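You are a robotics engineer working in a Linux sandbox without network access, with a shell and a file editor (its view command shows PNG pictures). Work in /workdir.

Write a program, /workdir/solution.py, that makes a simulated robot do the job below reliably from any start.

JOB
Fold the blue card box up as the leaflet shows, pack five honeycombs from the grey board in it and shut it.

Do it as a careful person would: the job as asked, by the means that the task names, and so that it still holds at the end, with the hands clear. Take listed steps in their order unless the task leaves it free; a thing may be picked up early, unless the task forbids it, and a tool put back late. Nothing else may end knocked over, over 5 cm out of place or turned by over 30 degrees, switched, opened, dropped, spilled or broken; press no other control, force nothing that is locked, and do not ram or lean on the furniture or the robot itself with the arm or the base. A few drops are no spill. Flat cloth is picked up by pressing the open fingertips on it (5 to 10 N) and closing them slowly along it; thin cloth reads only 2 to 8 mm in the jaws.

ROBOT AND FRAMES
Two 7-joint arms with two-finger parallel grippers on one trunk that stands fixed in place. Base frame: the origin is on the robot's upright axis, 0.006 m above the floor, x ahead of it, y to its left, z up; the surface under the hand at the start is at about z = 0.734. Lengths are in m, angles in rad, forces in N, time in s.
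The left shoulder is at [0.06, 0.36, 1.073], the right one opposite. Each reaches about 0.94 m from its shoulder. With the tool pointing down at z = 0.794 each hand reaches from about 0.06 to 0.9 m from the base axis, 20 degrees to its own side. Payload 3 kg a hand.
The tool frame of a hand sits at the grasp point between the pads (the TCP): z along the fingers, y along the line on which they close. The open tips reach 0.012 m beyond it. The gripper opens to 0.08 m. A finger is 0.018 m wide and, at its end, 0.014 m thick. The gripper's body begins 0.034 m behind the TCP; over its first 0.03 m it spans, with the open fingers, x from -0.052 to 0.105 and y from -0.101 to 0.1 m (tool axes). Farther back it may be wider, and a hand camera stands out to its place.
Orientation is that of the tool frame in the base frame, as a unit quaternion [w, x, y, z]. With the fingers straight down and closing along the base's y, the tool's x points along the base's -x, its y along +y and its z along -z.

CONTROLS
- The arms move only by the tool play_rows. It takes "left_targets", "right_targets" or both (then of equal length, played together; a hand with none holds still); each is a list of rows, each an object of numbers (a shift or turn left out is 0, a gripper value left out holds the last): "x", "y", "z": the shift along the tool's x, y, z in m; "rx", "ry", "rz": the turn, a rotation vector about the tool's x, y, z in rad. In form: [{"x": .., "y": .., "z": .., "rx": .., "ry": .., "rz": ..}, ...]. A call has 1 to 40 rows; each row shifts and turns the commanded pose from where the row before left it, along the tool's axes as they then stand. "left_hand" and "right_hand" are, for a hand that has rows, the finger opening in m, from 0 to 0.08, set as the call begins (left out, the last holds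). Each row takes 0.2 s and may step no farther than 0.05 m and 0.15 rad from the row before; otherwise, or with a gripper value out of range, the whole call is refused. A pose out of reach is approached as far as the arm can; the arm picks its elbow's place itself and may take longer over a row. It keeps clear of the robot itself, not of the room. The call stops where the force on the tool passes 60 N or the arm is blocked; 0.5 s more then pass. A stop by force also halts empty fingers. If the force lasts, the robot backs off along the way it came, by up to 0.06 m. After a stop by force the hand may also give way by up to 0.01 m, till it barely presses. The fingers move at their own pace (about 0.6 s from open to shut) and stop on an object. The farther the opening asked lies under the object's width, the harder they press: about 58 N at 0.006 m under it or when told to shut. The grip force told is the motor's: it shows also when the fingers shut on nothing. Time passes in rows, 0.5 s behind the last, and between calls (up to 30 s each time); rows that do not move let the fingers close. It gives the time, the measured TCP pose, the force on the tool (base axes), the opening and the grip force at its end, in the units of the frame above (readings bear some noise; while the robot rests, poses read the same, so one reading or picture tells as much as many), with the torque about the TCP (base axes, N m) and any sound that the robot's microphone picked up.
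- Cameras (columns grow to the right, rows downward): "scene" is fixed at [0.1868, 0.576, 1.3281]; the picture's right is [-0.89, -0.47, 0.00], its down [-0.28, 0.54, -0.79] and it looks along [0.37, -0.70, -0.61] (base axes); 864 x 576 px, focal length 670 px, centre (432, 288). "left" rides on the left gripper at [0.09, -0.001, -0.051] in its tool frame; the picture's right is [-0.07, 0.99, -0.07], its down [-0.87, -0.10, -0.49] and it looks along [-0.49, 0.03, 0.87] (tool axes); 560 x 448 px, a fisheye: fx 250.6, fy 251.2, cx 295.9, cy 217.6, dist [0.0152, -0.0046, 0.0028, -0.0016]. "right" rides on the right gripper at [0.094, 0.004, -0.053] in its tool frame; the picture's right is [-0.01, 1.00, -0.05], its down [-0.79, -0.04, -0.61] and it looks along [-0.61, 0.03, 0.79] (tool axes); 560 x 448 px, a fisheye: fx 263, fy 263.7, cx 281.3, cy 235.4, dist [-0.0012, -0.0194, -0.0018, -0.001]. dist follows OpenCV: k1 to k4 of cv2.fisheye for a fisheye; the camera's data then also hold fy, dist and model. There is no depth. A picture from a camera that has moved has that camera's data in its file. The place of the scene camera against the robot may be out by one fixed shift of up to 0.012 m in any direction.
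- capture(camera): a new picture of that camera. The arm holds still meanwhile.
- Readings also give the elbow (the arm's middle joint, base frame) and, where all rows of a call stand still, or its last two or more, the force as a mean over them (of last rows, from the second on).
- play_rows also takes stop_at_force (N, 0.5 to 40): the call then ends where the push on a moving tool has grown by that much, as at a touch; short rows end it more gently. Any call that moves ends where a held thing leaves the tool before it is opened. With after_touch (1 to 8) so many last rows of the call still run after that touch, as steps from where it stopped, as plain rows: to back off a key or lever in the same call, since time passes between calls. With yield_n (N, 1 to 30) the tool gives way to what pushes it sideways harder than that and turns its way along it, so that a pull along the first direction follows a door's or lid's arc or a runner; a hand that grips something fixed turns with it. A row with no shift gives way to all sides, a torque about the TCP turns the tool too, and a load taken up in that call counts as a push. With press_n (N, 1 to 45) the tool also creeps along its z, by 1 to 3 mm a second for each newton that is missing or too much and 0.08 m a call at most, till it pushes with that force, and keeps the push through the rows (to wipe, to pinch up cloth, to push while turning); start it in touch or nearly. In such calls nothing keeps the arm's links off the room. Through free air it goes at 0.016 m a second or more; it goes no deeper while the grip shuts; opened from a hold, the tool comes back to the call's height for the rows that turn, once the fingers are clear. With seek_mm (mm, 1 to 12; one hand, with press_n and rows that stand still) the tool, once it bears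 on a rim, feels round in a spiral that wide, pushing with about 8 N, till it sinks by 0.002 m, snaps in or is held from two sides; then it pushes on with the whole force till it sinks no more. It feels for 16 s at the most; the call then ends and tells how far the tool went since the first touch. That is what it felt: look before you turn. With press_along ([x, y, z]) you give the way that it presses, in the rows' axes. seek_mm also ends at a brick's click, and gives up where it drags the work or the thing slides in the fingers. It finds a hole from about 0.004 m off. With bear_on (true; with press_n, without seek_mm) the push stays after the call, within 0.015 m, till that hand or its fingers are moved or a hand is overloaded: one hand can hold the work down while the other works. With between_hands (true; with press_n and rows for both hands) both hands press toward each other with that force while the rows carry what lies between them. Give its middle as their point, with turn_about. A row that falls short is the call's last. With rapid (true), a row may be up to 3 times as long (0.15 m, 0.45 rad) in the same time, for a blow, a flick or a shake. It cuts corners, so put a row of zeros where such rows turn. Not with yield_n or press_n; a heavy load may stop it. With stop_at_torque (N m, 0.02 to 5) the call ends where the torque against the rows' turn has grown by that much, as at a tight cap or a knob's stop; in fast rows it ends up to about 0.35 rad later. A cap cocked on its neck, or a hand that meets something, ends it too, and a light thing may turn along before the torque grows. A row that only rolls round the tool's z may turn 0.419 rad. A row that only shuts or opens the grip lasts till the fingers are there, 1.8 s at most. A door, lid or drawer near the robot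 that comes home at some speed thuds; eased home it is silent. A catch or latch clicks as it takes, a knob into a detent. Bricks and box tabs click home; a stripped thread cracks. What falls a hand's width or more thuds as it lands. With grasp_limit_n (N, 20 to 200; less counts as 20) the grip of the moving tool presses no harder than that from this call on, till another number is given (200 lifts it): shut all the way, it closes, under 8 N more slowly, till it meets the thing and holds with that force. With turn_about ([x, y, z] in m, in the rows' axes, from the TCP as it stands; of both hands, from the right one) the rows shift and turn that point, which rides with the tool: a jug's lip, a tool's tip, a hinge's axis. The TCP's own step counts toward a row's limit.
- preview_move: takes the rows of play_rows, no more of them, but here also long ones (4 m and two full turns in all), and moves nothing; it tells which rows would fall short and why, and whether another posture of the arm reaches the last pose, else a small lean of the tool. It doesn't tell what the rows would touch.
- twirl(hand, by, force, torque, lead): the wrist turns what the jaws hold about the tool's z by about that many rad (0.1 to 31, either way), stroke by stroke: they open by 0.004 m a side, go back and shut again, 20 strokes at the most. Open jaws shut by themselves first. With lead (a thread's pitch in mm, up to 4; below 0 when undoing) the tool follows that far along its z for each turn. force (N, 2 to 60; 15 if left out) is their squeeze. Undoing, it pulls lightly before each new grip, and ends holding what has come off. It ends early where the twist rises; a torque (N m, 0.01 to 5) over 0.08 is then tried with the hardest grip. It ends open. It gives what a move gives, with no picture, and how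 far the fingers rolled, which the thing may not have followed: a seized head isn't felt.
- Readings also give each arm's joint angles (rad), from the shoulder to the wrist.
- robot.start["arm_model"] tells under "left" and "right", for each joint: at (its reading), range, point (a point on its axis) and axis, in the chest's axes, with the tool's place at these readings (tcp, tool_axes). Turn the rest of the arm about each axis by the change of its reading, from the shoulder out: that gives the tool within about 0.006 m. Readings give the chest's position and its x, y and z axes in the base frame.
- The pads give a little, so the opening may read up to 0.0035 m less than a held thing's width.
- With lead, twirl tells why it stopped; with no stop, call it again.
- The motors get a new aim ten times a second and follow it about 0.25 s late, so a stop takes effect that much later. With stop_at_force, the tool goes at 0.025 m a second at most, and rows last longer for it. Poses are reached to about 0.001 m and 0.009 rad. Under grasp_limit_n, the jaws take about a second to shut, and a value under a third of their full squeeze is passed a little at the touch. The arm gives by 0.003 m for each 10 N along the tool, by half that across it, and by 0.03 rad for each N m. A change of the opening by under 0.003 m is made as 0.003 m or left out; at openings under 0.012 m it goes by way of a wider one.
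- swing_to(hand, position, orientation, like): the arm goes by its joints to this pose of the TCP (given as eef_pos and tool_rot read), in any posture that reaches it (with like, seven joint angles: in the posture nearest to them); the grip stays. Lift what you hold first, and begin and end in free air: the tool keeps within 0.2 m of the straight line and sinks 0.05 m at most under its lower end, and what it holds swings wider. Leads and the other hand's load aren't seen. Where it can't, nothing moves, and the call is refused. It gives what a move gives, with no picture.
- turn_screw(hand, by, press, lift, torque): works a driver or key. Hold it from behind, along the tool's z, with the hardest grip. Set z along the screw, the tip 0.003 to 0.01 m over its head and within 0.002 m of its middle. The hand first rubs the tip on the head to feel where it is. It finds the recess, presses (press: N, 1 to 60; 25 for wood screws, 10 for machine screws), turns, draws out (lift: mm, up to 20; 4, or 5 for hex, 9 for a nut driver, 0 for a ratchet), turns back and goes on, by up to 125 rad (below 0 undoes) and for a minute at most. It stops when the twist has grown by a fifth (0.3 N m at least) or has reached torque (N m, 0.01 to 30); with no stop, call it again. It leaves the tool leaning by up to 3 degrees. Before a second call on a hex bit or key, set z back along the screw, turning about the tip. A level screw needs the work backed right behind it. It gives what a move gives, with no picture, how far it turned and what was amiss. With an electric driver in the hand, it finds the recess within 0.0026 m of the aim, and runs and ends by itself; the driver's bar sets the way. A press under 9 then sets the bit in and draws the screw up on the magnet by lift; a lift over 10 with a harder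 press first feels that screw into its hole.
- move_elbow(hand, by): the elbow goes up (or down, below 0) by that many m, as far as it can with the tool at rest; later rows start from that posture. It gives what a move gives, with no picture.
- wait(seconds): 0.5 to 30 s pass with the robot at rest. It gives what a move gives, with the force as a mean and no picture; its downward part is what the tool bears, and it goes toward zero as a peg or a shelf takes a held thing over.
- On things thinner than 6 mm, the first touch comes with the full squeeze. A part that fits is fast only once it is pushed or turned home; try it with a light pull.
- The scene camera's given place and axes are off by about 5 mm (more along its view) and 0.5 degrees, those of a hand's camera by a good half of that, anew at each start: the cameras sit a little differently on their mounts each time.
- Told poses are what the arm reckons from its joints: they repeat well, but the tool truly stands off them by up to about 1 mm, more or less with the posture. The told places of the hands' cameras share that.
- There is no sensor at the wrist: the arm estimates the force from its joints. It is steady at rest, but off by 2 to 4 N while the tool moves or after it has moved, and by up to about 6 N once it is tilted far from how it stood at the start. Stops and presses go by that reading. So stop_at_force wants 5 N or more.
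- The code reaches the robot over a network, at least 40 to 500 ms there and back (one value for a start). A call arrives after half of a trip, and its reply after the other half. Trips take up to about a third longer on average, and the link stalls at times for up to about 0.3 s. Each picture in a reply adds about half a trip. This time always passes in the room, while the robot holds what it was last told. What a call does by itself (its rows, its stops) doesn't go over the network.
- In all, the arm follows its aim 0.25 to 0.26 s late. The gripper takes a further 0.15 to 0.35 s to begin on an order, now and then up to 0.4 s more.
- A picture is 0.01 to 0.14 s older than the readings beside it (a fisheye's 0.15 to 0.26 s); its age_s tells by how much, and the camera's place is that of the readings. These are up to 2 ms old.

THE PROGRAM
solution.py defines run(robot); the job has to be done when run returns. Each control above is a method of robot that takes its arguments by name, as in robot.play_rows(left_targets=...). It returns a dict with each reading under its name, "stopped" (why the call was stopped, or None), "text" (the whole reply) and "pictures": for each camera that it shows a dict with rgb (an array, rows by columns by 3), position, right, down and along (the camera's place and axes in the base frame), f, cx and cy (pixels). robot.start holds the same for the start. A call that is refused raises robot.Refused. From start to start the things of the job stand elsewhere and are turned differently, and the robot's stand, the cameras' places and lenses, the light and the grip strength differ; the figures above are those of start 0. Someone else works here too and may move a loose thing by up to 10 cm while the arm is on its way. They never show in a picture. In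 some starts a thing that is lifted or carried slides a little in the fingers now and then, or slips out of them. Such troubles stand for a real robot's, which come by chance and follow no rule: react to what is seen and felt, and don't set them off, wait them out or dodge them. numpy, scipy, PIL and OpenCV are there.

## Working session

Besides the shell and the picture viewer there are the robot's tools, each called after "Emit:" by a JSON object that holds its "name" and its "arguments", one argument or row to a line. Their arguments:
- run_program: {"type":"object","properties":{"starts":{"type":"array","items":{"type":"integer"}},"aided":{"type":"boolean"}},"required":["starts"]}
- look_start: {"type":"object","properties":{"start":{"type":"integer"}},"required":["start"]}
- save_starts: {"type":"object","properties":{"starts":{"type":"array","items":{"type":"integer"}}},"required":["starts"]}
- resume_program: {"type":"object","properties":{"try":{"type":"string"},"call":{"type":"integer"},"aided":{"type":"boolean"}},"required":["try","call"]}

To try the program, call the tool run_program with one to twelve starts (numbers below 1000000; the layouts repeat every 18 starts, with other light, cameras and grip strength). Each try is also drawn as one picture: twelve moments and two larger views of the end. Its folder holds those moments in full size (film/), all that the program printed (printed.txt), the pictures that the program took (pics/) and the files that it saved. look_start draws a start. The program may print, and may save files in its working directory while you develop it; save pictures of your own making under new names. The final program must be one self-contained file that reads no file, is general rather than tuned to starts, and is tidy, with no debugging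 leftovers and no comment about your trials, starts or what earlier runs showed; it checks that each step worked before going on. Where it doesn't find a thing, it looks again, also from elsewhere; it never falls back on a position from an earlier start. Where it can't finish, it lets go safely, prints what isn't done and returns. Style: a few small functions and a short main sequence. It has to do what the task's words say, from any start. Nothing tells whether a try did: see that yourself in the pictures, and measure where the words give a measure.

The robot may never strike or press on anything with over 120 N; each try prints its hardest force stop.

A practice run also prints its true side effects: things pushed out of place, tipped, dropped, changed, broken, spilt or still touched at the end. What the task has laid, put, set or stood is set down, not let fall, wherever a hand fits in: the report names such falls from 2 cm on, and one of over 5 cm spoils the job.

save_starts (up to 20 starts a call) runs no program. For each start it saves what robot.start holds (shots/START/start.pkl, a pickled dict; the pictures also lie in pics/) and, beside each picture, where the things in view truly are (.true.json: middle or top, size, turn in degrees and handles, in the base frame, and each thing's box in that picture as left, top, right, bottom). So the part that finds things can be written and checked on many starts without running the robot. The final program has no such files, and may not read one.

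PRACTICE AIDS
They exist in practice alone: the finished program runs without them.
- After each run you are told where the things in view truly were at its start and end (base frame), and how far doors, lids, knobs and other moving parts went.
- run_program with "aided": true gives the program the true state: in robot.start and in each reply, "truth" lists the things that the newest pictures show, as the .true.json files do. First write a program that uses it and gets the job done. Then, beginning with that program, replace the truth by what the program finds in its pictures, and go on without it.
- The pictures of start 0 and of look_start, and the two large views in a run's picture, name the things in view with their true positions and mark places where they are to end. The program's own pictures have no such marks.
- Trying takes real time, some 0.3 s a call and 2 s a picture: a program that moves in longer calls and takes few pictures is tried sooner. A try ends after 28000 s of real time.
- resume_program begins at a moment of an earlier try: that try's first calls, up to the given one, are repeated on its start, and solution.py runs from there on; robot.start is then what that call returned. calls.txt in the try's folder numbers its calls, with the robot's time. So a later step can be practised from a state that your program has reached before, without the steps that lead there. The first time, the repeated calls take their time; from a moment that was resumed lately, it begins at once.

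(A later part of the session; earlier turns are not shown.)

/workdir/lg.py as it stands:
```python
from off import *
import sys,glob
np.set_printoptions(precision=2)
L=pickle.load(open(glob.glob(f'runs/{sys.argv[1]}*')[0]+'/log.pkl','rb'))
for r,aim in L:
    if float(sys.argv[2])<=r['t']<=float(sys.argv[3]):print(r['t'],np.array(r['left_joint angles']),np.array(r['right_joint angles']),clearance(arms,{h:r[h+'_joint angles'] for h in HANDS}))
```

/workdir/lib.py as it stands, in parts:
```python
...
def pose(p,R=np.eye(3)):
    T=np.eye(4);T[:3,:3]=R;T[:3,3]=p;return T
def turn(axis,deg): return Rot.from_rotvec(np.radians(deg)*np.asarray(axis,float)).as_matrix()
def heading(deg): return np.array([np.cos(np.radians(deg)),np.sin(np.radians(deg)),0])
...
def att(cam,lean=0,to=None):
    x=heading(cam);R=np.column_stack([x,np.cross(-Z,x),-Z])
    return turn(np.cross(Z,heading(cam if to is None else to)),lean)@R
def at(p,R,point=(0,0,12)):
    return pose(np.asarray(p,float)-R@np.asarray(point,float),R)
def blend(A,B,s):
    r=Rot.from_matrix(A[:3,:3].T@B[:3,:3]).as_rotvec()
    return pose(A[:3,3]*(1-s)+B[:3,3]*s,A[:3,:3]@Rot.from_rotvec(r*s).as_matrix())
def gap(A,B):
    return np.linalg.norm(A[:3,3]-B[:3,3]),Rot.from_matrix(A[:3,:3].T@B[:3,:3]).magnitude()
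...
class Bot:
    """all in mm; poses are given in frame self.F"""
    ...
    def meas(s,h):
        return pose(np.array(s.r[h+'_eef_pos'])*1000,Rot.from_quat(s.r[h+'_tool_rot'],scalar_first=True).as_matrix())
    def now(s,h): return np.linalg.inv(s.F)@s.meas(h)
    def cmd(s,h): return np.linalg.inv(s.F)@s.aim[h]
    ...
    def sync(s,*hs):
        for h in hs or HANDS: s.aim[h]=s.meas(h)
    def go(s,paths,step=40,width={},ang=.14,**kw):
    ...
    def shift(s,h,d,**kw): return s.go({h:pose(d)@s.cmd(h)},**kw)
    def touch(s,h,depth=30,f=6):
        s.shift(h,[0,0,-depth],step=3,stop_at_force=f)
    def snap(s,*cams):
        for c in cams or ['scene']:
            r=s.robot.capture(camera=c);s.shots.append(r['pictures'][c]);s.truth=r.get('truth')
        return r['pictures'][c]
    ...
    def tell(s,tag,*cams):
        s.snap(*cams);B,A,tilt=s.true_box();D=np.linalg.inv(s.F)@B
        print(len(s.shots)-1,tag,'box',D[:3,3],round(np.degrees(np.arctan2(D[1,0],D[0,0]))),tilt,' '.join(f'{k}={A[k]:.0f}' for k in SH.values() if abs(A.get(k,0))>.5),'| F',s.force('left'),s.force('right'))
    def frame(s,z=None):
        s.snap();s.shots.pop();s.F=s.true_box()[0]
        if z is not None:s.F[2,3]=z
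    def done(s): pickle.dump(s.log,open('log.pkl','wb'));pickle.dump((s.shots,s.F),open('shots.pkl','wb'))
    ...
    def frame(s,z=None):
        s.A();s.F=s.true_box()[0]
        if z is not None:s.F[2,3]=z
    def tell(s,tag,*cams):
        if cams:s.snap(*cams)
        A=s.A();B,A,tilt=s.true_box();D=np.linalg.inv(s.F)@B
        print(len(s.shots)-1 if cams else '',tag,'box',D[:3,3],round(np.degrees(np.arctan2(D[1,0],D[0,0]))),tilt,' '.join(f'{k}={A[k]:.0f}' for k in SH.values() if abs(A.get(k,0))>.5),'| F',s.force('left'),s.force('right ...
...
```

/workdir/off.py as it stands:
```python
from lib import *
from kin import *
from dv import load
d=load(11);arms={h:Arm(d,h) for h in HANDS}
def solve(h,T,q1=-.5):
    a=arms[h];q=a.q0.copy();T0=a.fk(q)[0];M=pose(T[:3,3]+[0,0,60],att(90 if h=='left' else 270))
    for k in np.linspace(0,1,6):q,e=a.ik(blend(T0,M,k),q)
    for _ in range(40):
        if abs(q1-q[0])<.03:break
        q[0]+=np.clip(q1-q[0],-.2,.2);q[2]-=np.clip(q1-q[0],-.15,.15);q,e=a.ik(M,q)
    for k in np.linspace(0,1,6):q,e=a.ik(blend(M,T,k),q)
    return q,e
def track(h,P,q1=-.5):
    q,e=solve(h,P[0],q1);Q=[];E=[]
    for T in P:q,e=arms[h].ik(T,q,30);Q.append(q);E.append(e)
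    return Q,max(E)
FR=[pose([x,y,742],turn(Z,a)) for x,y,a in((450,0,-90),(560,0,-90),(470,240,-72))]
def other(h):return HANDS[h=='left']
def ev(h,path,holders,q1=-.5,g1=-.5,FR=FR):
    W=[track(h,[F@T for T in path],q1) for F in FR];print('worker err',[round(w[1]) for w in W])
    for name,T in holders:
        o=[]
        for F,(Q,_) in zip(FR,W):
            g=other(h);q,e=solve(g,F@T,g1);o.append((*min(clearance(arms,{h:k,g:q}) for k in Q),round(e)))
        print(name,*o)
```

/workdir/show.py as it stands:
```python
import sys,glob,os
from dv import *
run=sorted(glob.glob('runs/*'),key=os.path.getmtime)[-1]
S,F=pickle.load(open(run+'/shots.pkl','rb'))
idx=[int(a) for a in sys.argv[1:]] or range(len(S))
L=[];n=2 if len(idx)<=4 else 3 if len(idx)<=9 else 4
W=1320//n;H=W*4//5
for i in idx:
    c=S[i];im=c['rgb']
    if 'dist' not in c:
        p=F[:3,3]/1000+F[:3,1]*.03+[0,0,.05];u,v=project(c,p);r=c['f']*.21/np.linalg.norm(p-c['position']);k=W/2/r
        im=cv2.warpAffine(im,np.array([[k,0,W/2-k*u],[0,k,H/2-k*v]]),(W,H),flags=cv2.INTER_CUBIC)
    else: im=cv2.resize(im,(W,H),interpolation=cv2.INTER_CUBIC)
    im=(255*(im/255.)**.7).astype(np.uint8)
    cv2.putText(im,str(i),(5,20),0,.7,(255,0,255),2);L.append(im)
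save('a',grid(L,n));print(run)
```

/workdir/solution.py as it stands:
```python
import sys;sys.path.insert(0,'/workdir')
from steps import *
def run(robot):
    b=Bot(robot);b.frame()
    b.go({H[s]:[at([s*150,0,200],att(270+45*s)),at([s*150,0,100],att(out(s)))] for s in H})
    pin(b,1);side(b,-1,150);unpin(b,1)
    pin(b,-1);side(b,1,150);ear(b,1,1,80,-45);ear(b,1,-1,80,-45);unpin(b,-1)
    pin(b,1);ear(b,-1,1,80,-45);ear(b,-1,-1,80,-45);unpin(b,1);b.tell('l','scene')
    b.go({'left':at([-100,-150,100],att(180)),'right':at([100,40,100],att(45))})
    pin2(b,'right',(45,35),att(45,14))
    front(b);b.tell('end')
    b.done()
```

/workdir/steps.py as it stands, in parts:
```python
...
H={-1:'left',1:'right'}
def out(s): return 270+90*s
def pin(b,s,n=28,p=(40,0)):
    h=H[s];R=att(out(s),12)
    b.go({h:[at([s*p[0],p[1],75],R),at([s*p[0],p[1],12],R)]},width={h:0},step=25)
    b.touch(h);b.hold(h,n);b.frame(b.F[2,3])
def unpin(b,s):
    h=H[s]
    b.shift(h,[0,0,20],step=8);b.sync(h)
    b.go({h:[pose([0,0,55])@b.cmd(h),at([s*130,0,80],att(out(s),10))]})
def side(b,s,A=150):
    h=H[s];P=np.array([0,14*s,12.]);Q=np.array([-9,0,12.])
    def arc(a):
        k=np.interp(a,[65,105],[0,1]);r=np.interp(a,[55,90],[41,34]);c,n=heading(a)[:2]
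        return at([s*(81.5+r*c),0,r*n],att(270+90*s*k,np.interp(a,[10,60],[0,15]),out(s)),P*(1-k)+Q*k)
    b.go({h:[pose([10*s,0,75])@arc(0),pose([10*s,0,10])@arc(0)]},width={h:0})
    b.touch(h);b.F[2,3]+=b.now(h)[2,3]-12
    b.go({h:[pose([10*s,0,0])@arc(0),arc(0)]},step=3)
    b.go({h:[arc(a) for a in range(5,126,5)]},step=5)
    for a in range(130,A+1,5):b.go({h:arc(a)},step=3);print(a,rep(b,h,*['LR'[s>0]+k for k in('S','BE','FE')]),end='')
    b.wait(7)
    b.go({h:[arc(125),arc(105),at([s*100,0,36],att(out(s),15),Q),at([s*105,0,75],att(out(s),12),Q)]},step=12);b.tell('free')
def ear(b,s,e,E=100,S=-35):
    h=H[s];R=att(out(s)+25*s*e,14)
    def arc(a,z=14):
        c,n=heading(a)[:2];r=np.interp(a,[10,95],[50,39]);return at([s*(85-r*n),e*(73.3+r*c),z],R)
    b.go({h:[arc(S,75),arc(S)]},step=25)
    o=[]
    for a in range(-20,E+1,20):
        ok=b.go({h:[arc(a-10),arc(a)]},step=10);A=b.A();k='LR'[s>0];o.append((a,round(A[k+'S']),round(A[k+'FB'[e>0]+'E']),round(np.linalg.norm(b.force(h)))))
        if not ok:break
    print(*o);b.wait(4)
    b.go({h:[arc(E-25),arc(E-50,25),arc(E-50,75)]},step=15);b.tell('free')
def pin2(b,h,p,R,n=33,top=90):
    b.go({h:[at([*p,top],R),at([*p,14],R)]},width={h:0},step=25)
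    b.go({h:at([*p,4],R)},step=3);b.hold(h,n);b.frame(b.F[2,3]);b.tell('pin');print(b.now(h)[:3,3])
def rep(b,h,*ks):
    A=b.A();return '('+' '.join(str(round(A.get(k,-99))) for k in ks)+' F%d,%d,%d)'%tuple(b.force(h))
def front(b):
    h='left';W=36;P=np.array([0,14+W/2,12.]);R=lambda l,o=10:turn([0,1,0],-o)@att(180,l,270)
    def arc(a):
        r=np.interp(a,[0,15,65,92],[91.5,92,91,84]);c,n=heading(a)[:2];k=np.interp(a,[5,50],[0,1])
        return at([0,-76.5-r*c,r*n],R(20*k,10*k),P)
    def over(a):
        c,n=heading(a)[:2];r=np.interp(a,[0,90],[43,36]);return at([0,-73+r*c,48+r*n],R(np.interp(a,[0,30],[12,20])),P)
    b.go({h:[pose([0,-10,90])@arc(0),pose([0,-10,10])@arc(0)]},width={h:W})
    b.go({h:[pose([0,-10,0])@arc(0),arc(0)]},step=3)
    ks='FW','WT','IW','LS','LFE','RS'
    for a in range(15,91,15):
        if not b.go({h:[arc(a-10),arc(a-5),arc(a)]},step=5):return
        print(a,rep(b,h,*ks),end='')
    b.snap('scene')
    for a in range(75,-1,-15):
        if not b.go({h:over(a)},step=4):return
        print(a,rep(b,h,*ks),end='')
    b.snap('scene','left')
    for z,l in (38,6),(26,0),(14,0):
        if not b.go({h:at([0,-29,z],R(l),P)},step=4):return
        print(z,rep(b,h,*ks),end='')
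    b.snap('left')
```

View /workdir/v/a.png

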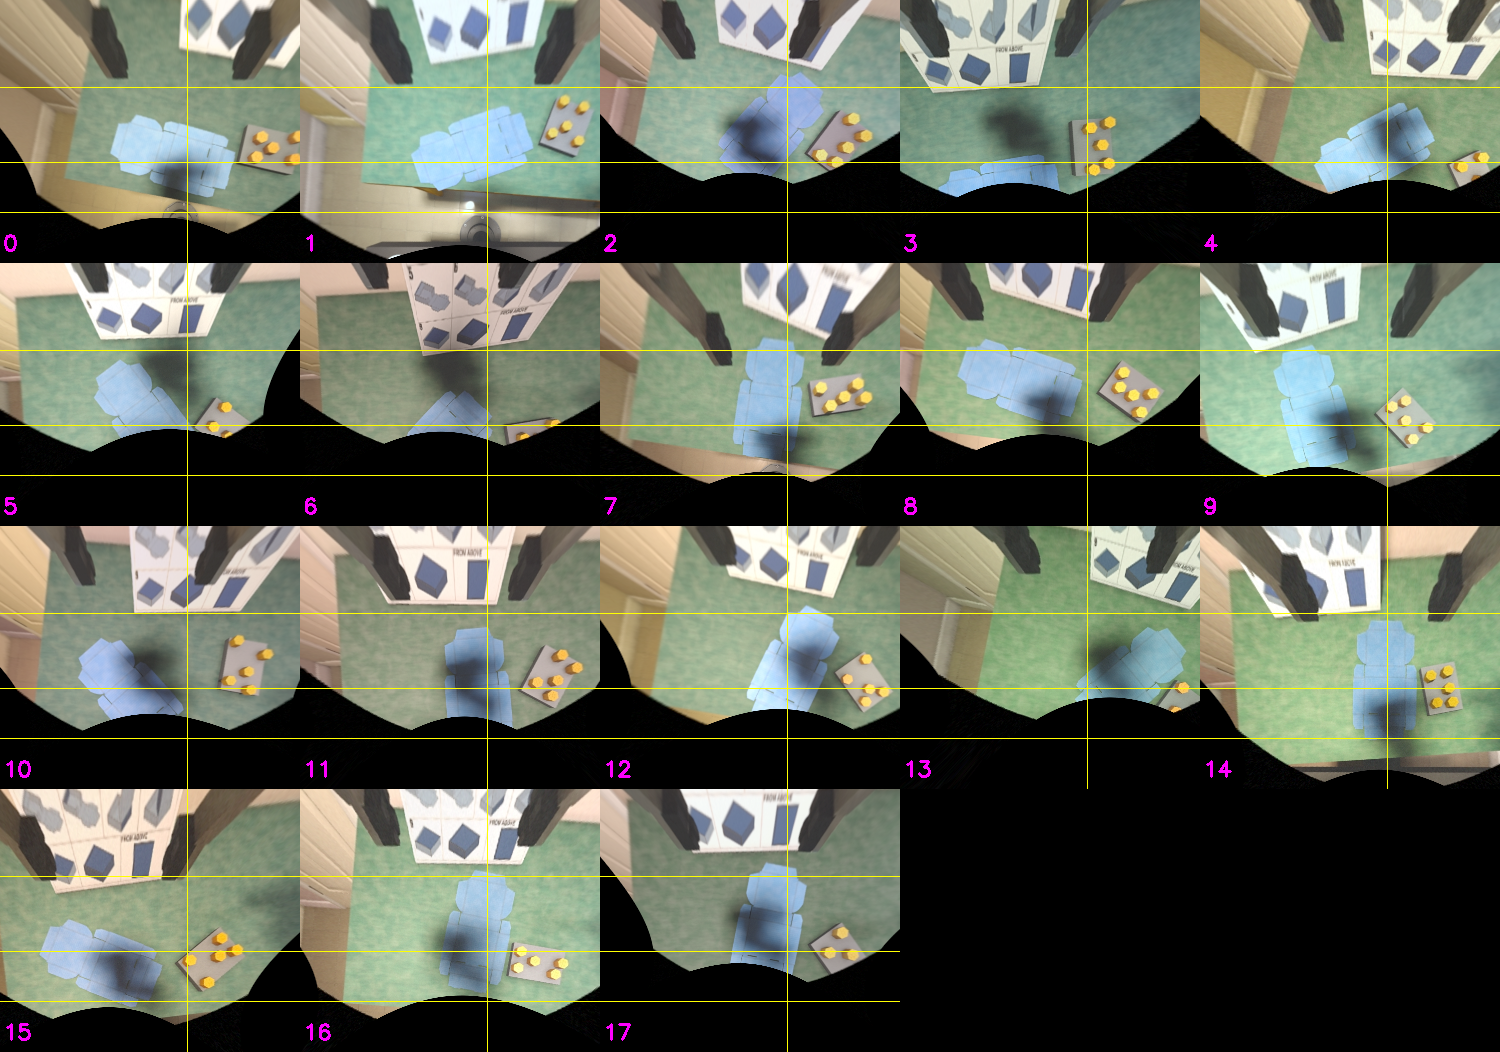

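```bash
cd /workdir && cat >> lib.py <<'E'
    def swing(s,h,T,like=(-.8,1.2,1.3,2.3,-1.45,1.15,-.2)):
        T=s.F@T
        s.r=s.robot.swing_to(hand=h,position=list(map(float,T[:3,3]/1000)),orientation=list(map(float,Rot.from_matrix(T[:3,:3]).as_quat(scalar_first=True))),like=list(like));s.aim[h]=T
        print('swing',s.r['t'],s.r['stopped'],gap(T,s.meas(h)))
E
python3 - <<'E'
s=open('steps.py').read()
s=s.replace(""";print(a,rep(b,h,*['LR'[s>0]+k for k in('S','BE','FE')]),end='')""","").replace("print(*o);","")
s=s.replace("def front(b):\n    h='left';W=36;P=np.array([0,14+W/2,12.]);R=lambda l,o=10:turn([0,1,0],-o)@att(180,l,270)","def front(b,s=1):\n    h=H[s];W=36;P=np.array([0,-s*(14+W/2),12.]);R=lambda l,o=10:turn([0,1,0],s*o)@att(out(s),l,270)")
s+='''def carry(b,way,k=1):
    S={H[k]:(np.array([89*k,-147.5,0]),np.array([k,-1,0])*.7,k),H[-k]:(np.array([-116.5*k,139.5,0]),np.array([-k,.45,0]),-k)}
    G=lambda h,d,z:at(S[h][0]+d*S[h][1]+z*Z,att(out(S[h][2])))
    b.go({h:[G(h,10,70),G(h,10,8)] for h in S},width={h:0 for h in S});z={}
    for h in S:b.touch(h);z[h]=b.now(h)[2,3]-12+.5;b.go({h:G(h,10,z[h])})
    print(z);b.go({h:G(h,0,z[h]) for h in S},step=4)
    b.F[2,3]+=np.mean(list(z.values()))-.5;m=np.mean(list(z.values()))-.5
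    P=[np.eye(4)]+[np.linalg.inv(b.F)@pose([x,y,b.F[2,3]],turn(Z,a)) for x,y,a in way]
    P=[blend(A,B,t) for A,B in zip(P,P[1:]) for t in np.linspace(0,1,2+int(gap(A,B)[1]/.06))[1:]]
    b.go({h:[T@G(h,0,z[h]-m) for T in P] for h in S},step=15);b.F=b.F@P[-1]
    b.go({h:[G(h,8,2),G(h,10,30),G(h,10,90)] for h in S},step=15);b.tell('carried')
'''
open('steps.py','w').write(s)
open('solution.py','w').write('''import sys;sys.path.insert(0,'/workdir')
from steps import *
def run(robot):
    b=Bot(robot);b.frame()
    for s in H:b.swing(H[s],at([s*130,0,200],att(out(s))))
    carry(b,[(490,90,-83)])
    b.go({H[s]:at([s*130,0,90],att(out(s))) for s in H})
    pin(b,1);side(b,-1,150);unpin(b,1)
    pin(b,-1);side(b,1,150);ear(b,1,1,100,-45);ear(b,1,-1,80,-45);unpin(b,-1)
    pin(b,1);ear(b,-1,1,100,-45);ear(b,-1,-1,80,-45);unpin(b,1);b.tell('l','scene')
    b.go({'right':at([100,-150,100],att(0)),'left':at([-100,40,100],att(135))})
    pin2(b,'left',(-45,35),att(135,14))
    front(b);b.tell('end')
    b.done()
''')
E
```

```text
(no output)
```

Emit:
{"name": "run_program", "arguments": {
  "starts": [11],
  "aided": true
}}

```text
start 11: the program ran to its end; ended at 227 s after 112 calls; force stops 0; side effects: cake box is still touched; cake box left side is still touched; picture: runs/022_start11/film.png
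truly, at the start (base frame, m): blue card box middle [0.438, 0.039, 0.744], turned -85.0 degrees; honeycomb middle [0.52, -0.158, 0.771], turned -161.0 degrees; blue card box inside top [0.44, 0.039, 0.746], turned -85.0 degrees; honeycomb middle [0.473, -0.211, 0.771], turned -80.0 degrees; honeycomb middle [0.615, -0.244, 0.771], turned -127.0 degrees; honeycomb middle [0.526, -0.228, 0.771], turned -164.0 degrees; honeycomb middle [0.57, -0.295, 0.771], turned 159.0 degrees; blue card box left back ear middle [0.528, 0.15, 0.744], turned to 0.0 degrees (shut 90.0, open 0.0); blue card box back wall middle [0.537, 0.047, 0.744], turned to -0.0 degrees (shut 90.0, open 0.0); blue card box left lid wing middle [0.626, 0.148, 0.744], turned to 0.0 degrees (shut 90.0, open 0.0); blue card box lid middle [0.631, 0.054, 0.744], turned to 0.0 degrees (shut 90.0, open 0.0); blue card box left side middle [0.43, 0.142, 0.744], turned to 0.0 degrees (shut 90.0, open 0.0); blue card box right back ear middle [0.545, -0.057, 0.744], turned to 0.0 degrees (shut 90.0, open 0.0); blue card box right lid wing middle [0.641, -0.039, 0.744], turned to 0.0 degrees (shut 90.0, open 0.0); blue card box lid flap middle [0.72, 0.061, 0.744], turned to 0.0 degrees (shut 90.0, open 0.0); blue card box right side middle [0.447, -0.065, 0.744], turned to 0.0 degrees (shut 90.0, open 0.0)
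truly, at the end (base frame, m): blue card box middle [0.486, 0.082, 0.744], turned -84.0 degrees; honeycomb middle [0.615, -0.244, 0.771], turned -127.0 degrees; honeycomb middle [0.57, -0.295, 0.771], turned 159.0 degrees; blue card box left back ear middle [0.555, 0.147, 0.768], turned to 85.0 degrees (shut 90.0, open 0.0); blue card box front wall middle [0.387, 0.073, 0.745], turned to 1.6 degrees (shut 90.0, open 0.0); blue card box left side middle [0.478, 0.165, 0.767], turned to 86.8 degrees (shut 90.0, open 0.0); blue card box right front ear middle [0.412, 0.019, 0.769], turned to 76.3 degrees (shut 90.0, open 0.0); blue card box left front ear middle [0.399, 0.13, 0.768], turned to 72.2 degrees (shut 90.0, open 0.0); blue card box wall top middle [0.361, 0.07, 0.746], turned to -1.3 degrees (shut 90.0, open 0.0); blue card box back wall middle [0.585, 0.092, 0.744], turned to 0.0 degrees (shut 90.0, open 0.0); blue card box inner wall middle [0.336, 0.068, 0.745], turned to -0.9 degrees (shut 90.0, open 0.0); blue card box right side middle [0.494, 0.0, 0.767], turned to 86.1 degrees (shut 90.0, open 0.0); blue card box right back ear middle [0.568, 0.032, 0.768], turned to 80.8 degrees (shut 90.0, open 0.0); blue card box lid middle [0.678, 0.101, 0.744], turned to -0.0 degrees (shut 90.0, open 0.0); blue card box left lid wing middle [0.672, 0.195, 0.744], turned to 0.0 degrees (shut 90.0, open 0.0); blue card box right lid wing middle [0.69, 0.007, 0.744], turned to 0.0 degrees (shut 90.0, open 0.0)
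truly, parts that move: blue card box left back ear turns from 90 (shut) to 0 (open) degrees: 0 at the start, -28.1 to 149.4 on the way, 85 at the end; blue card box back wall turns from 90 (shut) to 0 (open) degrees: -0 at the start, -0 to -0 on the way, 0 at the end; blue card box left lid wing turns from 90 (shut) to 0 (open) degrees: 0 at the start, 0 to 0 on the way, 0 at the end; blue card box lid turns from 90 (shut) to 0 (open) degrees: 0 at the start, 0 to 0 on the way, -0 at the end; blue card box left side turns from 90 (shut) to 0 (open) degrees: 0 at the start, 0 to 146.7 on the way, 86.8 at the end; blue card box right back ear turns from 90 (shut) to 0 (open) degrees: 0 at the start, -28.8 to 144.1 on the way, 80.8 at the end; blue card box right lid wing turns from 90 (shut) to 0 (open) degrees: 0 at the start, 0 to 0 on the way, 0 at the end; blue card box lid flap turns from 90 (shut) to 0 (open) degrees: 0 at the start, 0 to 0 on the way, 0 at the end
swing 3.9 None (np.float64(0.2807467854445784), 0.004298314380539861)
swing 7.6 None (np.float64(0.47617834111993856), 0.0029928444586661334)
{'right': np.float64(1.1000000000000227), 'left': np.float64(1.6000000000000227)}
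 carried box [ 5.1  0.4 -0.9] -2 0  | F [ 0.1 -1.3 -1. ] [ 0.9  1.  -0.8]
 free box [ 0.9 -1.1 -1. ] 0 0 LS=87 LBE=-13 LFE=-13 | F [ 0.7 -1.4  0.4] [-0.5  2.4 29. ]
 free box [-0.1 -1.  -0.6] 0 0 LS=87 RS=87 LBE=-13 RBE=-13 LFE=-13 RFE=-13 | F [-2.9  2.2 27. ] [ 0.3 -0.5 -0.4]
 free box [-0.1 -1.  -0.6] 0 0 LS=87 RS=75 LBE=-13 RBE=81 LFE=-13 | F [-2.9  1.1 28.2] [ 1.4  2.5 -1.1]
 free box [-0.1 -1.  -0.6] 0 0 LS=87 LBE=-13 RBE=81 LFE=-13 RFE=76 | F [-2.5  1.2 28. ] [-0.6 -1.3 -1.4]
 free box [-0.  -0.  -0.6] 0 0 LS=77 RS=86 LBE=85 RBE=81 RFE=76 | F [-1.7 -0.1 -1. ] [-0.4  4.1 26.8]
 free box [-0.1 -1.  -0.6] 0 0 RS=86 LBE=85 RBE=81 LFE=72 RFE=76 | F [ 0.2  0.6 -0.3] [ 0.2  3.3 28. ]
0 l box [ 1.8 -2.2 -0.6] 0 0 LS=87 RS=86 RBE=81 LFE=72 RFE=76 | F [-0.2 -0.2 -0.8] [-0.2  1.   0.7]
 pin box [-0.   0.  -0.6] 0 0 LS=87 RS=86 LBE=85 RBE=81 LFE=72 RFE=76 | F [ 1.3  1.1 32.4] [-0.1  0.4 -0.9]
[-49.4  39.   16.4]
15 (9 6 6 87 72 -99 F0,-5,0)30 (18 12 11 87 72 -99 F0,-4,-1)45 (2 -1 -1 87 72 -99 F1,0,0)60 (2 -1 -1 87 72 -99 F1,0,-2)75 (2 -1 -1 87 72 -99 F0,0,0)90 (2 -1 -1 87 72 -99 F0,-1,-2)75 (2 -1 -1 87 72 -99 F0,0,-1)60 (2 -1 -1 87 72 -99 F-1,0,0)45 (2 -1 -1 87 72 -99 F0,0,0)30 (2 -1 -1 87 72 -99 F0,0,0)15 (2 -1 -1 87 72 86 F0,1,0)0 (2 -1 -1 87 72 86 F0,2,-1)38 (2 -1 -1 87 72 86 F-1,1,0)26 (2 -1 -1 87 72 86 F-1,0,0)14 (2 -1 -1 87 72 86 F0,0,1) end box [-0.   0.  -0.6] 1 0 LS=87 RS=86 FW=2 WT=-1 IW=-1 LBE=85 LFE=72 RFE=76 | F [ 0.4 -0.2 35.6] [-0.2  0.2  1.6]
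```

```bash
cd /workdir; sed -n '84,96p' runs/022_start11/calls.txt | tr '\n' ';'; python3 lg.py 022 0 300 | awk 'NR%12==0'
cat > solution.py <<'E'
import sys;sys.path.insert(0,'/workdir')
from steps import *
def run(robot):
    b=Bot(robot);b.frame()
    b.go({'right':at([100,-150,100],att(0)),'left':at([-100,40,100],att(135))})
    pin2(b,'left',(-45,35),att(135,14))
    h='right';P=np.array([0,-14,12.]);ks='FW','WT','IW'
    def arc(a,r=91.5):
        c,n=heading(a)[:2];return at([0,-76.5-r*c,r*n],att(0),P)
    b.go({h:[pose([0,-10,90])@arc(0),pose([0,-10,10])@arc(0)]},width={h:0})
    b.touch(h);print(b.now(h)[2,3]-12);b.F[2,3]+=b.now(h)[2,3]-12
    for A in (10,20,20,20):
        b.go({h:[arc(0,101),arc(0)]},step=3);print(rep(b,h,*ks),end='')
        b.go({h:[arc(a) for a in range(5,A+1,5)]},step=5);print(rep(b,h,*ks),end='')
        b.go({h:[arc(a) for a in range(A,4,-5)]+[arc(3,101)]},step=5);T=b.A();print([T[k] for k in ks])
    b.done()
E
```

```text
84 181.9 s play_rows;85 183.6 s play_rows;86 185.4 s play_rows;87 185.7 s capture;88 188.7 s play_rows;89 190.9 s play_rows;90 192.6 s play_rows;91 194.2 s play_rows;92 196.1 s play_rows;93 198.6 s play_rows;94 200.8 s play_rows;95 202.9 s play_rows;96 204.9 s play_rows;28.6 [-1.19  1.    1.4   2.49 -1.32  1.03 -0.27] [-0.4   1.31  1.13  1.97 -1.43  0.85 -0.24] (123, 'l7', 'l7')
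62.4 [-1.19  1.04  1.29  2.48 -1.34  0.8  -0.35] [-0.71  1.15  1.29  2.2  -1.3   0.94 -0.32] (205, 'l7', 'l7')
88.3 [-0.85  1.14  1.08  2.32 -1.51  0.72 -0.15] [-0.51  1.26  1.13  2.06 -1.41  0.79 -0.24] (82, 'l7', 'l7')
122.3 [-0.85  1.13  1.08  2.32 -1.51  0.72 -0.15] [-0.61  1.07  1.1   2.44 -1.75  0.69  0.62] (127, 'hand', 'hand')
147.5 [-0.98  1.26  1.16  2.08 -1.24  0.92 -1.04] [-0.4   1.26  1.1   2.   -1.42  0.81 -0.19] (139, 'hand', 'hand')
170.9 [-1.01  1.03  1.11  2.68 -1.92  0.69  0.69] [-0.4   1.26  1.1   2.   -1.42  0.81 -0.19] (95, 'hand', 'hand')
198.6 [-0.84  1.26  1.15  2.16 -1.28  0.94 -1.16] [-0.15  1.06  1.09  2.29 -1.44  0.9   0.31] (109, 'hand', 'hand')
220.8 [-0.84  1.26  1.15  2.16 -1.28  0.94 -1.16] [-0.27  1.01  1.08  2.17 -1.6   0.74  0.23] (36, 'l7', 'hand')
```

Emit:
{"name": "resume_program", "arguments": {
  "try": "022_start11",
  "call": 87,
  "aided": true
}}

```text
start 11: the program ran to its end; ended at 226 s after 18 calls; force stops 0; side effects: cake box is still touched; cake box left side is still touched; picture: runs/023_start11/film.png
truly, at the start (base frame, m): blue card box middle [0.438, 0.039, 0.744], turned -85.0 degrees; honeycomb middle [0.52, -0.158, 0.771], turned -161.0 degrees; blue card box inside top [0.44, 0.039, 0.746], turned -85.0 degrees; honeycomb middle [0.473, -0.211, 0.771], turned -80.0 degrees; honeycomb middle [0.615, -0.244, 0.771], turned -127.0 degrees; honeycomb middle [0.526, -0.228, 0.771], turned -164.0 degrees; honeycomb middle [0.57, -0.295, 0.771], turned 159.0 degrees; blue card box left back ear middle [0.528, 0.15, 0.744], turned to 0.0 degrees (shut 90.0, open 0.0); blue card box back wall middle [0.537, 0.047, 0.744], turned to -0.0 degrees (shut 90.0, open 0.0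); blue card box left lid wing middle [0.626, 0.148, 0.744], turned to 0.0 degrees (shut 90.0, open 0.0); blue card box lid middle [0.631, 0.054, 0.744], turned to 0.0 degrees (shut 90.0, open 0.0); blue card box left side middle [0.43, 0.142, 0.744], turned to 0.0 degrees (shut 90.0, open 0.0); blue card box right back ear middle [0.545, -0.057, 0.744], turned to 0.0 degrees (shut 90.0, open 0.0); blue card box right lid wing middle [0.641, -0.039, 0.744], turned to 0.0 degrees (shut 90.0, open 0.0); blue card box lid flap middle [0.72, 0.061, 0.744], turned to 0.0 degrees (shut 90.0, open 0.0); blue card box right side middle [0.447, -0.065, 0.744], turned to 0.0 degrees (shut 90.0, open 0.0)
truly, at the end (base frame, m): blue card box middle [0.486, 0.082, 0.744], turned -84.0 degrees; honeycomb middle [0.52, -0.158, 0.771], turned -161.0 degrees; blue card box inside top [0.488, 0.083, 0.746], turned -84.0 degrees; honeycomb middle [0.473, -0.211, 0.771], turned -80.0 degrees; honeycomb middle [0.615, -0.244, 0.771], turned -127.0 degrees; honeycomb middle [0.526, -0.228, 0.771], turned -164.0 degrees; honeycomb middle [0.57, -0.295, 0.771], turned 159.0 degrees; blue card box left back ear middle [0.556, 0.147, 0.768], turned to 85.0 degrees (shut 90.0, open 0.0); blue card box inner wall middle [0.336, 0.068, 0.746], turned to 1.2 degrees (shut 90.0, open 0.0); blue card box left side middle [0.478, 0.165, 0.767], turned to 86.7 degrees (shut 90.0, open 0.0); blue card box wall top middle [0.362, 0.07, 0.745], turned to 1.1 degrees (shut 90.0, open 0.0); blue card box back wall middle [0.585, 0.092, 0.744], turned to 0.0 degrees (shut 90.0, open 0.0); blue card box front wall middle [0.387, 0.073, 0.745], turned to 0.8 degrees (shut 90.0, open 0.0); blue card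 box right back ear middle [0.569, 0.032, 0.768], turned to 80.8 degrees (shut 90.0, open 0.0); blue card box left front ear middle [0.399, 0.13, 0.768], turned to 72.2 degrees (shut 90.0, open 0.0); blue card box right front ear middle [0.412, 0.02, 0.769], turned to 76.3 degrees (shut 90.0, open 0.0)
truly, parts that move: blue card box left back ear turns from 90 (shut) to 0 (open) degrees: 0 at the start, -28.1 to 149.4 on the way, 85 at the end; blue card box back wall turns from 90 (shut) to 0 (open) degrees: -0 at the start, -0 to -0 on the way, 0 at the end; blue card box left lid wing turns from 90 (shut) to 0 (open) degrees: 0 at the start, 0 to 0 on the way, 0 at the end; blue card box lid turns from 90 (shut) to 0 (open) degrees: 0 at the start, 0 to 0 on the way, -0 at the end; blue card box left side turns from 90 (shut) to 0 (open) degrees: 0 at the start, 0 to 146.7 on the way, 86.7 at the end; blue card box right back ear turns from 90 (shut) to 0 (open) degrees: 0 at the start, -28.8 to 144.1 on the way, 80.8 at the end; blue card box right lid wing turns from 90 (shut) to 0 (open) degrees: 0 at the start, 0 to 0 on the way, 0 at the end; blue card box lid flap turns from 90 (shut) to 0 (open) degrees: 0 at the start, 0 to 0 on the way, 0 at the end
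 pin box [-0.  0.  0.] 0 0 LS=87 RS=86 LBE=85 RBE=81 LFE=72 RFE=76 | F [ 0.8  1.6 33.1] [ 0.7  1.2 -1. ]
[-47.4  36.8  17.1]
0.6000000000000227
(0 0 0 F0,-6,1)(6 4 4 F0,-6,-1)[1.0, 1.2, 1.3]
(1 1 1 F3,-8,1)(14 9 8 F2,-3,-1)[0.8, 1.2, 1.3]
(1 1 1 F0,-6,0)(13 9 8 F0,-4,-1)[0.7, 1.1, 1.2]
(1 1 1 F1,-7,1)(13 9 8 F1,-5,-2)[0.8, 1.1, 1.2]
```

```bash
cd /workdir; python3 - <<'E'
s=open('steps.py').read()
s=s.replace("""    b.go({h:[pose([0,-10,0])@arc(0),arc(0)]},step=3)
""","""    b.go({h:[pose([0,-10,0])@arc(0),arc(0),arc(10),arc(5),pose([0,-9,0])@arc(3),pose([0,-9,0])@arc(0),arc(0)]},step=3)
""").replace("b.snap('scene','left')","b.snap('scene',h)").replace("    b.snap('left')\n","    b.snap(h)\n").replace("ks='FW','WT','IW','LS','LFE','RS'","ks='FW','WT','IW','LS','LFE'")
open('steps.py','w').write(s)
open('solution.py','w').write('''import sys;sys.path.insert(0,'/workdir')
from steps import *
def run(robot):
    b=Bot(robot);b.frame(743)
    b.go({'right':at([100,-150,100],att(0)),'left':at([-100,40,100],att(135))})
    pin2(b,'left',(-42,32),att(135,14))
    front(b);b.tell('end')
    h='left';b.shift(h,[0,0,22],step=8);b.sync(h);b.go({h:[pose([0,0,60])@b.cmd(h),at([-120,60,100],att(135))]});b.tell('unpin')
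    h='right'
    for w in 28,20,14,0:
        b.go({h:[b.cmd(h)]*4},width={h:w},grasp_limit_n=25);b.tell(w);print(b.r['right_width'])
    b.snap(h)
    b.go({h:[b.cmd(h)]*4},width={h:36});b.shift(h,[0,0,70]);b.tell('open',h,'scene')
    b.done()
''')
E
```

```text
(no output)
```

Emit:
{"name": "resume_program", "arguments": {
  "try": "022_start11",
  "call": 87,
  "aided": true
}}

```text
start 11: the program ran to its end; ended at 245 s after 34 calls; force stops 1, the hardest at 64 N; side effects: none; picture: runs/024_start11/film.png
truly, at the start (base frame, m): blue card box middle [0.438, 0.039, 0.744], turned -85.0 degrees; honeycomb middle [0.52, -0.158, 0.771], turned -161.0 degrees; blue card box inside top [0.44, 0.039, 0.746], turned -85.0 degrees; honeycomb middle [0.473, -0.211, 0.771], turned -80.0 degrees; honeycomb middle [0.615, -0.244, 0.771], turned -127.0 degrees; honeycomb middle [0.526, -0.228, 0.771], turned -164.0 degrees; honeycomb middle [0.57, -0.295, 0.771], turned 159.0 degrees; blue card box left back ear middle [0.528, 0.15, 0.744], turned to 0.0 degrees (shut 90.0, open 0.0); blue card box back wall middle [0.537, 0.047, 0.744], turned to -0.0 degrees (shut 90.0, open 0.0); blue card box left lid wing middle [0.626, 0.148, 0.744], turned to 0.0 degrees (shut 90.0, open 0.0); blue card box lid middle [0.631, 0.054, 0.744], turned to 0.0 degrees (shut 90.0, open 0.0); blue card box left side middle [0.43, 0.142, 0.744], turned to 0.0 degrees (shut 90.0, open 0.0); blue card box right back ear middle [0.545, -0.057, 0.744], turned to 0.0 degrees (shut 90.0, open 0.0); blue card box right lid wing middle [0.641, -0.039, 0.744], turned to 0.0 degrees (shut 90.0, open 0.0); blue card box lid flap middle [0.72, 0.061, 0.744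], turned to 0.0 degrees (shut 90.0, open 0.0); blue card box right side middle [0.447, -0.065, 0.744], turned to 0.0 degrees (shut 90.0, open 0.0)
truly, at the end (base frame, m): blue card box middle [0.516, 0.086, 0.744], turned -83.0 degrees; blue card box inside top [0.518, 0.086, 0.746], turned -83.0 degrees; honeycomb middle [0.473, -0.211, 0.771], turned -80.0 degrees; honeycomb middle [0.615, -0.244, 0.771], turned -127.0 degrees; blue card box inner wall middle [0.42, 0.074, 0.808], turned to 20.9 degrees (shut 90.0, open 0.0); blue card box wall top middle [0.413, 0.074, 0.784], turned to 34.5 degrees (shut 90.0, open 0.0); blue card box left side middle [0.507, 0.168, 0.767], turned to 86.0 degrees (shut 90.0, open 0.0); blue card box front wall middle [0.427, 0.075, 0.762], turned to 52.6 degrees (shut 90.0, open 0.0); blue card box left back ear middle [0.585, 0.152, 0.768], turned to 84.7 degrees (shut 90.0, open 0.0); blue card box left front ear middle [0.435, 0.131, 0.769], turned to 84.3 degrees (shut 90.0, open 0.0); blue card box right front ear middle [0.447, 0.023, 0.769], turned to 84.2 degrees (shut 90.0, open 0.0); blue card box right side middle [0.526, 0.003, 0.767], turned to 85.9 degrees (shut 90.0, open 0.0); blue card box back wall middle [0.615, 0.097, 0.744], turned to 0.0 degrees (shut 90.0, open 0.0); blue card box left lid wing middle [0.701, 0.202, 0.744], turned to 0.0 degrees (shut 90.0, open 0.0); blue card box right back ear middle [0.6, 0.037, 0.768], turned to 80.4 degrees (shut 90.0, open 0.0); blue card box lid middle [0.708, 0.108, 0.744], turned to -0.0 degrees (shut 90.0, open 0.0)
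truly, parts that move: blue card box left back ear turns from 90 (shut) to 0 (open) degrees: 0 at the start, 0 to 85 on the way, 84.7 at the end; blue card box back wall turns from 90 (shut) to 0 (open) degrees: -0 at the start, -0 to -0 on the way, 0 at the end; blue card box left lid wing turns from 90 (shut) to 0 (open) degrees: 0 at the start, 0 to 0 on the way, 0 at the end; blue card box lid turns from 90 (shut) to 0 (open) degrees: 0 at the start, 0 to 0 on the way, -0 at the end; blue card box left side turns from 90 (shut) to 0 (open) degrees: 0 at the start, 0 to 86.8 on the way, 86 at the end; blue card box right back ear turns from 90 (shut) to 0 (open) degrees: 0 at the start, 0 to 80.8 on the way, 80.4 at the end; blue card box right lid wing turns from 90 (shut) to 0 (open) degrees: 0 at the start, 0 to 0 on the way, 0 at the end; blue card box lid flap turns from 90 (shut) to 0 (open) degrees: 0 at the start, 0 to 0 on the way, 0 at the end
 pin box [-0.   0.  -0.5] 0 0 LS=87 RS=86 LBE=85 RBE=81 LFE=72 RFE=76 | F [-0.2  0.9 34.8] [ 1.7 -0.  -0.1]
[-44.4  34.2  16.8]
15 (11 7 6 87 72 F0,-2,-2)30 (20 13 11 86 73 F0,0,-2)45 (36 11 10 82 76 F0,-1,-1)60 (53 9 8 82 81 F1,-2,0)75 (69 8 7 82 85 F-1,-2,0)90 (85 8 6 82 89 F1,-3,1)75 (91 12 10 82 92 F1,-1,1)60 (93 19 12 82 109 F0,-6,0)45 (93 33 12 82 110 F0,-2,0)30 (93 48 12 82 110 F2,-2,0)15 (93 54 18 82 110 F2,-8,9)0 (93 46 40 82 108 F3,-12,20)38 (92 48 43 82 108 F8,-18,38)  STOP 227.3 stopped in row 3 (right hand): the force on the tool passed its limit at 64 N (the readings are from after the
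 end box [-0.7  3.1 -0.5] 1 0 LS=84 RS=84 FW=91 WT=54 IW=42 LBE=85 RBE=81 LFE=96 RFE=96 | F [-1.8  1.3  4.1] [-0.7  1.7  3.6]
 unpin box [-0.6  4.1 -0.5] 1 0 LS=84 RS=84 FW=91 WT=55 IW=40 LBE=85 RBE=81 LFE=96 RFE=96 | F [1.9 1.  0. ] [2.7 0.4 4.6]
 28 box [-0.7  3.1 -0.5] 1 0 LS=84 RS=84 FW=86 WT=58 IW=41 LBE=85 RBE=81 LFE=90 RFE=90 | F [ 1.9  1.2 -0.1] [1.3 0.9 4. ]
0.0283
 20 box [-0.6  4.1 -0.5] 1 0 LS=84 RS=84 FW=87 WT=60 IW=39 LBE=85 RBE=81 LFE=91 RFE=92 | F [2.  1.2 0.1] [ 1.7 -1.4  4.8]
0.021
 14 box [-0.6  4.1 -0.5] 1 0 LS=85 RS=84 FW=88 WT=61 IW=36 LBE=85 RBE=81 LFE=93 RFE=94 | F [2.  1.2 0.1] [2.2 0.9 7.6]
0.0154
 0 box [-1.5  6.2 -0.5] 1 0 LS=86 RS=86 FW=89 WT=64 IW=25 LBE=85 RBE=80 LFE=92 RFE=92 | F [2.  1.2 0.1] [ 0.6 -0.8  9.1]
0.0
5 open box [-1.4 30.2 -0.5] 2 0 LS=86 RS=86 FW=53 WT=34 IW=21 LBE=85 RBE=80 LFE=84 RFE=84 | F [1.3 1.5 0.1] [-0.5  0.1  0. ]
```

```bash
cd /workdir && python3 show.py 0 1 2 3
```

```text
runs/024_start11
```

View /workdir/v/a.png

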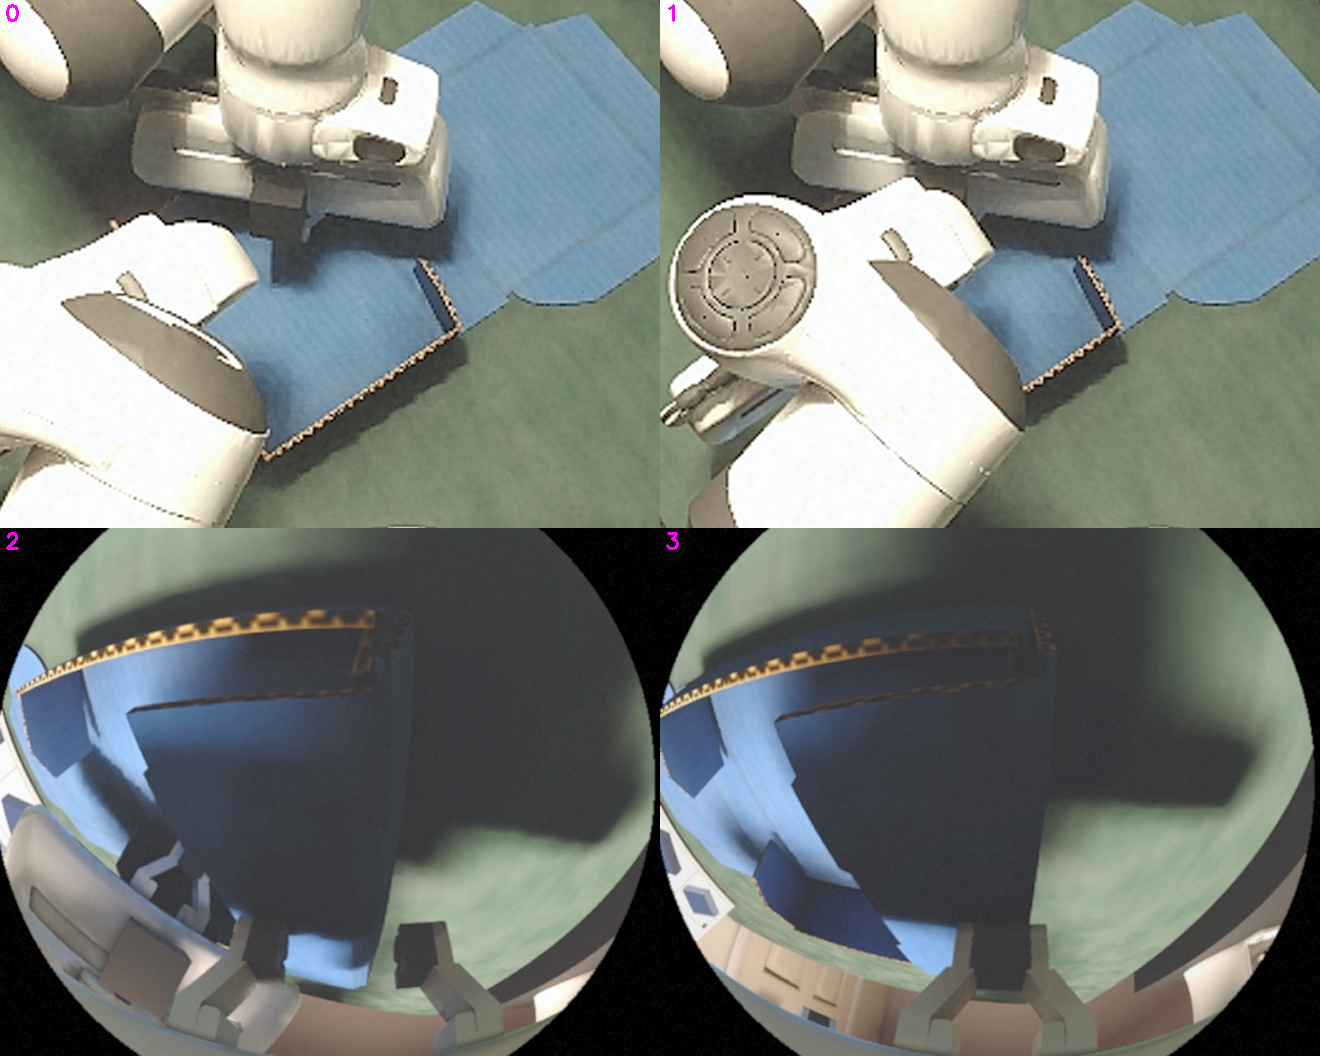

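```bash
cd /workdir; python3 - <<'E'
s=open('steps.py').read()
a=s.index("    b.snap('scene')\n    for a in range(75");e=s.index("def carry")
s=s[:a]+'''    for a in range(75,29,-15):
        if not b.go({h:over(a)},step=4):return
        print(a,rep(b,h,*ks),end='')
    print()
    for v,z,l in (-42,67,18),(-39,59,12),(-36,50,4),(-35.5,44,0),(-35.5,38,0),(-36,30,0),(-36,22,0),(-36,14,0):
        if not b.go({h:at([0,v,z],R(l),P)},step=3,stop_at_force=30):return
        print(z,rep(b,h,*ks),end='')
    b.snap(h)
'''+s[e:]
s=s.replace("W=36","W=33").replace("""        print(a,rep(b,h,*ks),end='')
    for a in range(75,29""","    for a in range(75,29")
open('steps.py','w').write(s)
E
sed -i 's/att(135,14)/att(135,11)/;s/for w in 28,20,14,0/for w in 26,20,14,0/' solution.py
```

```text
(no output)
```

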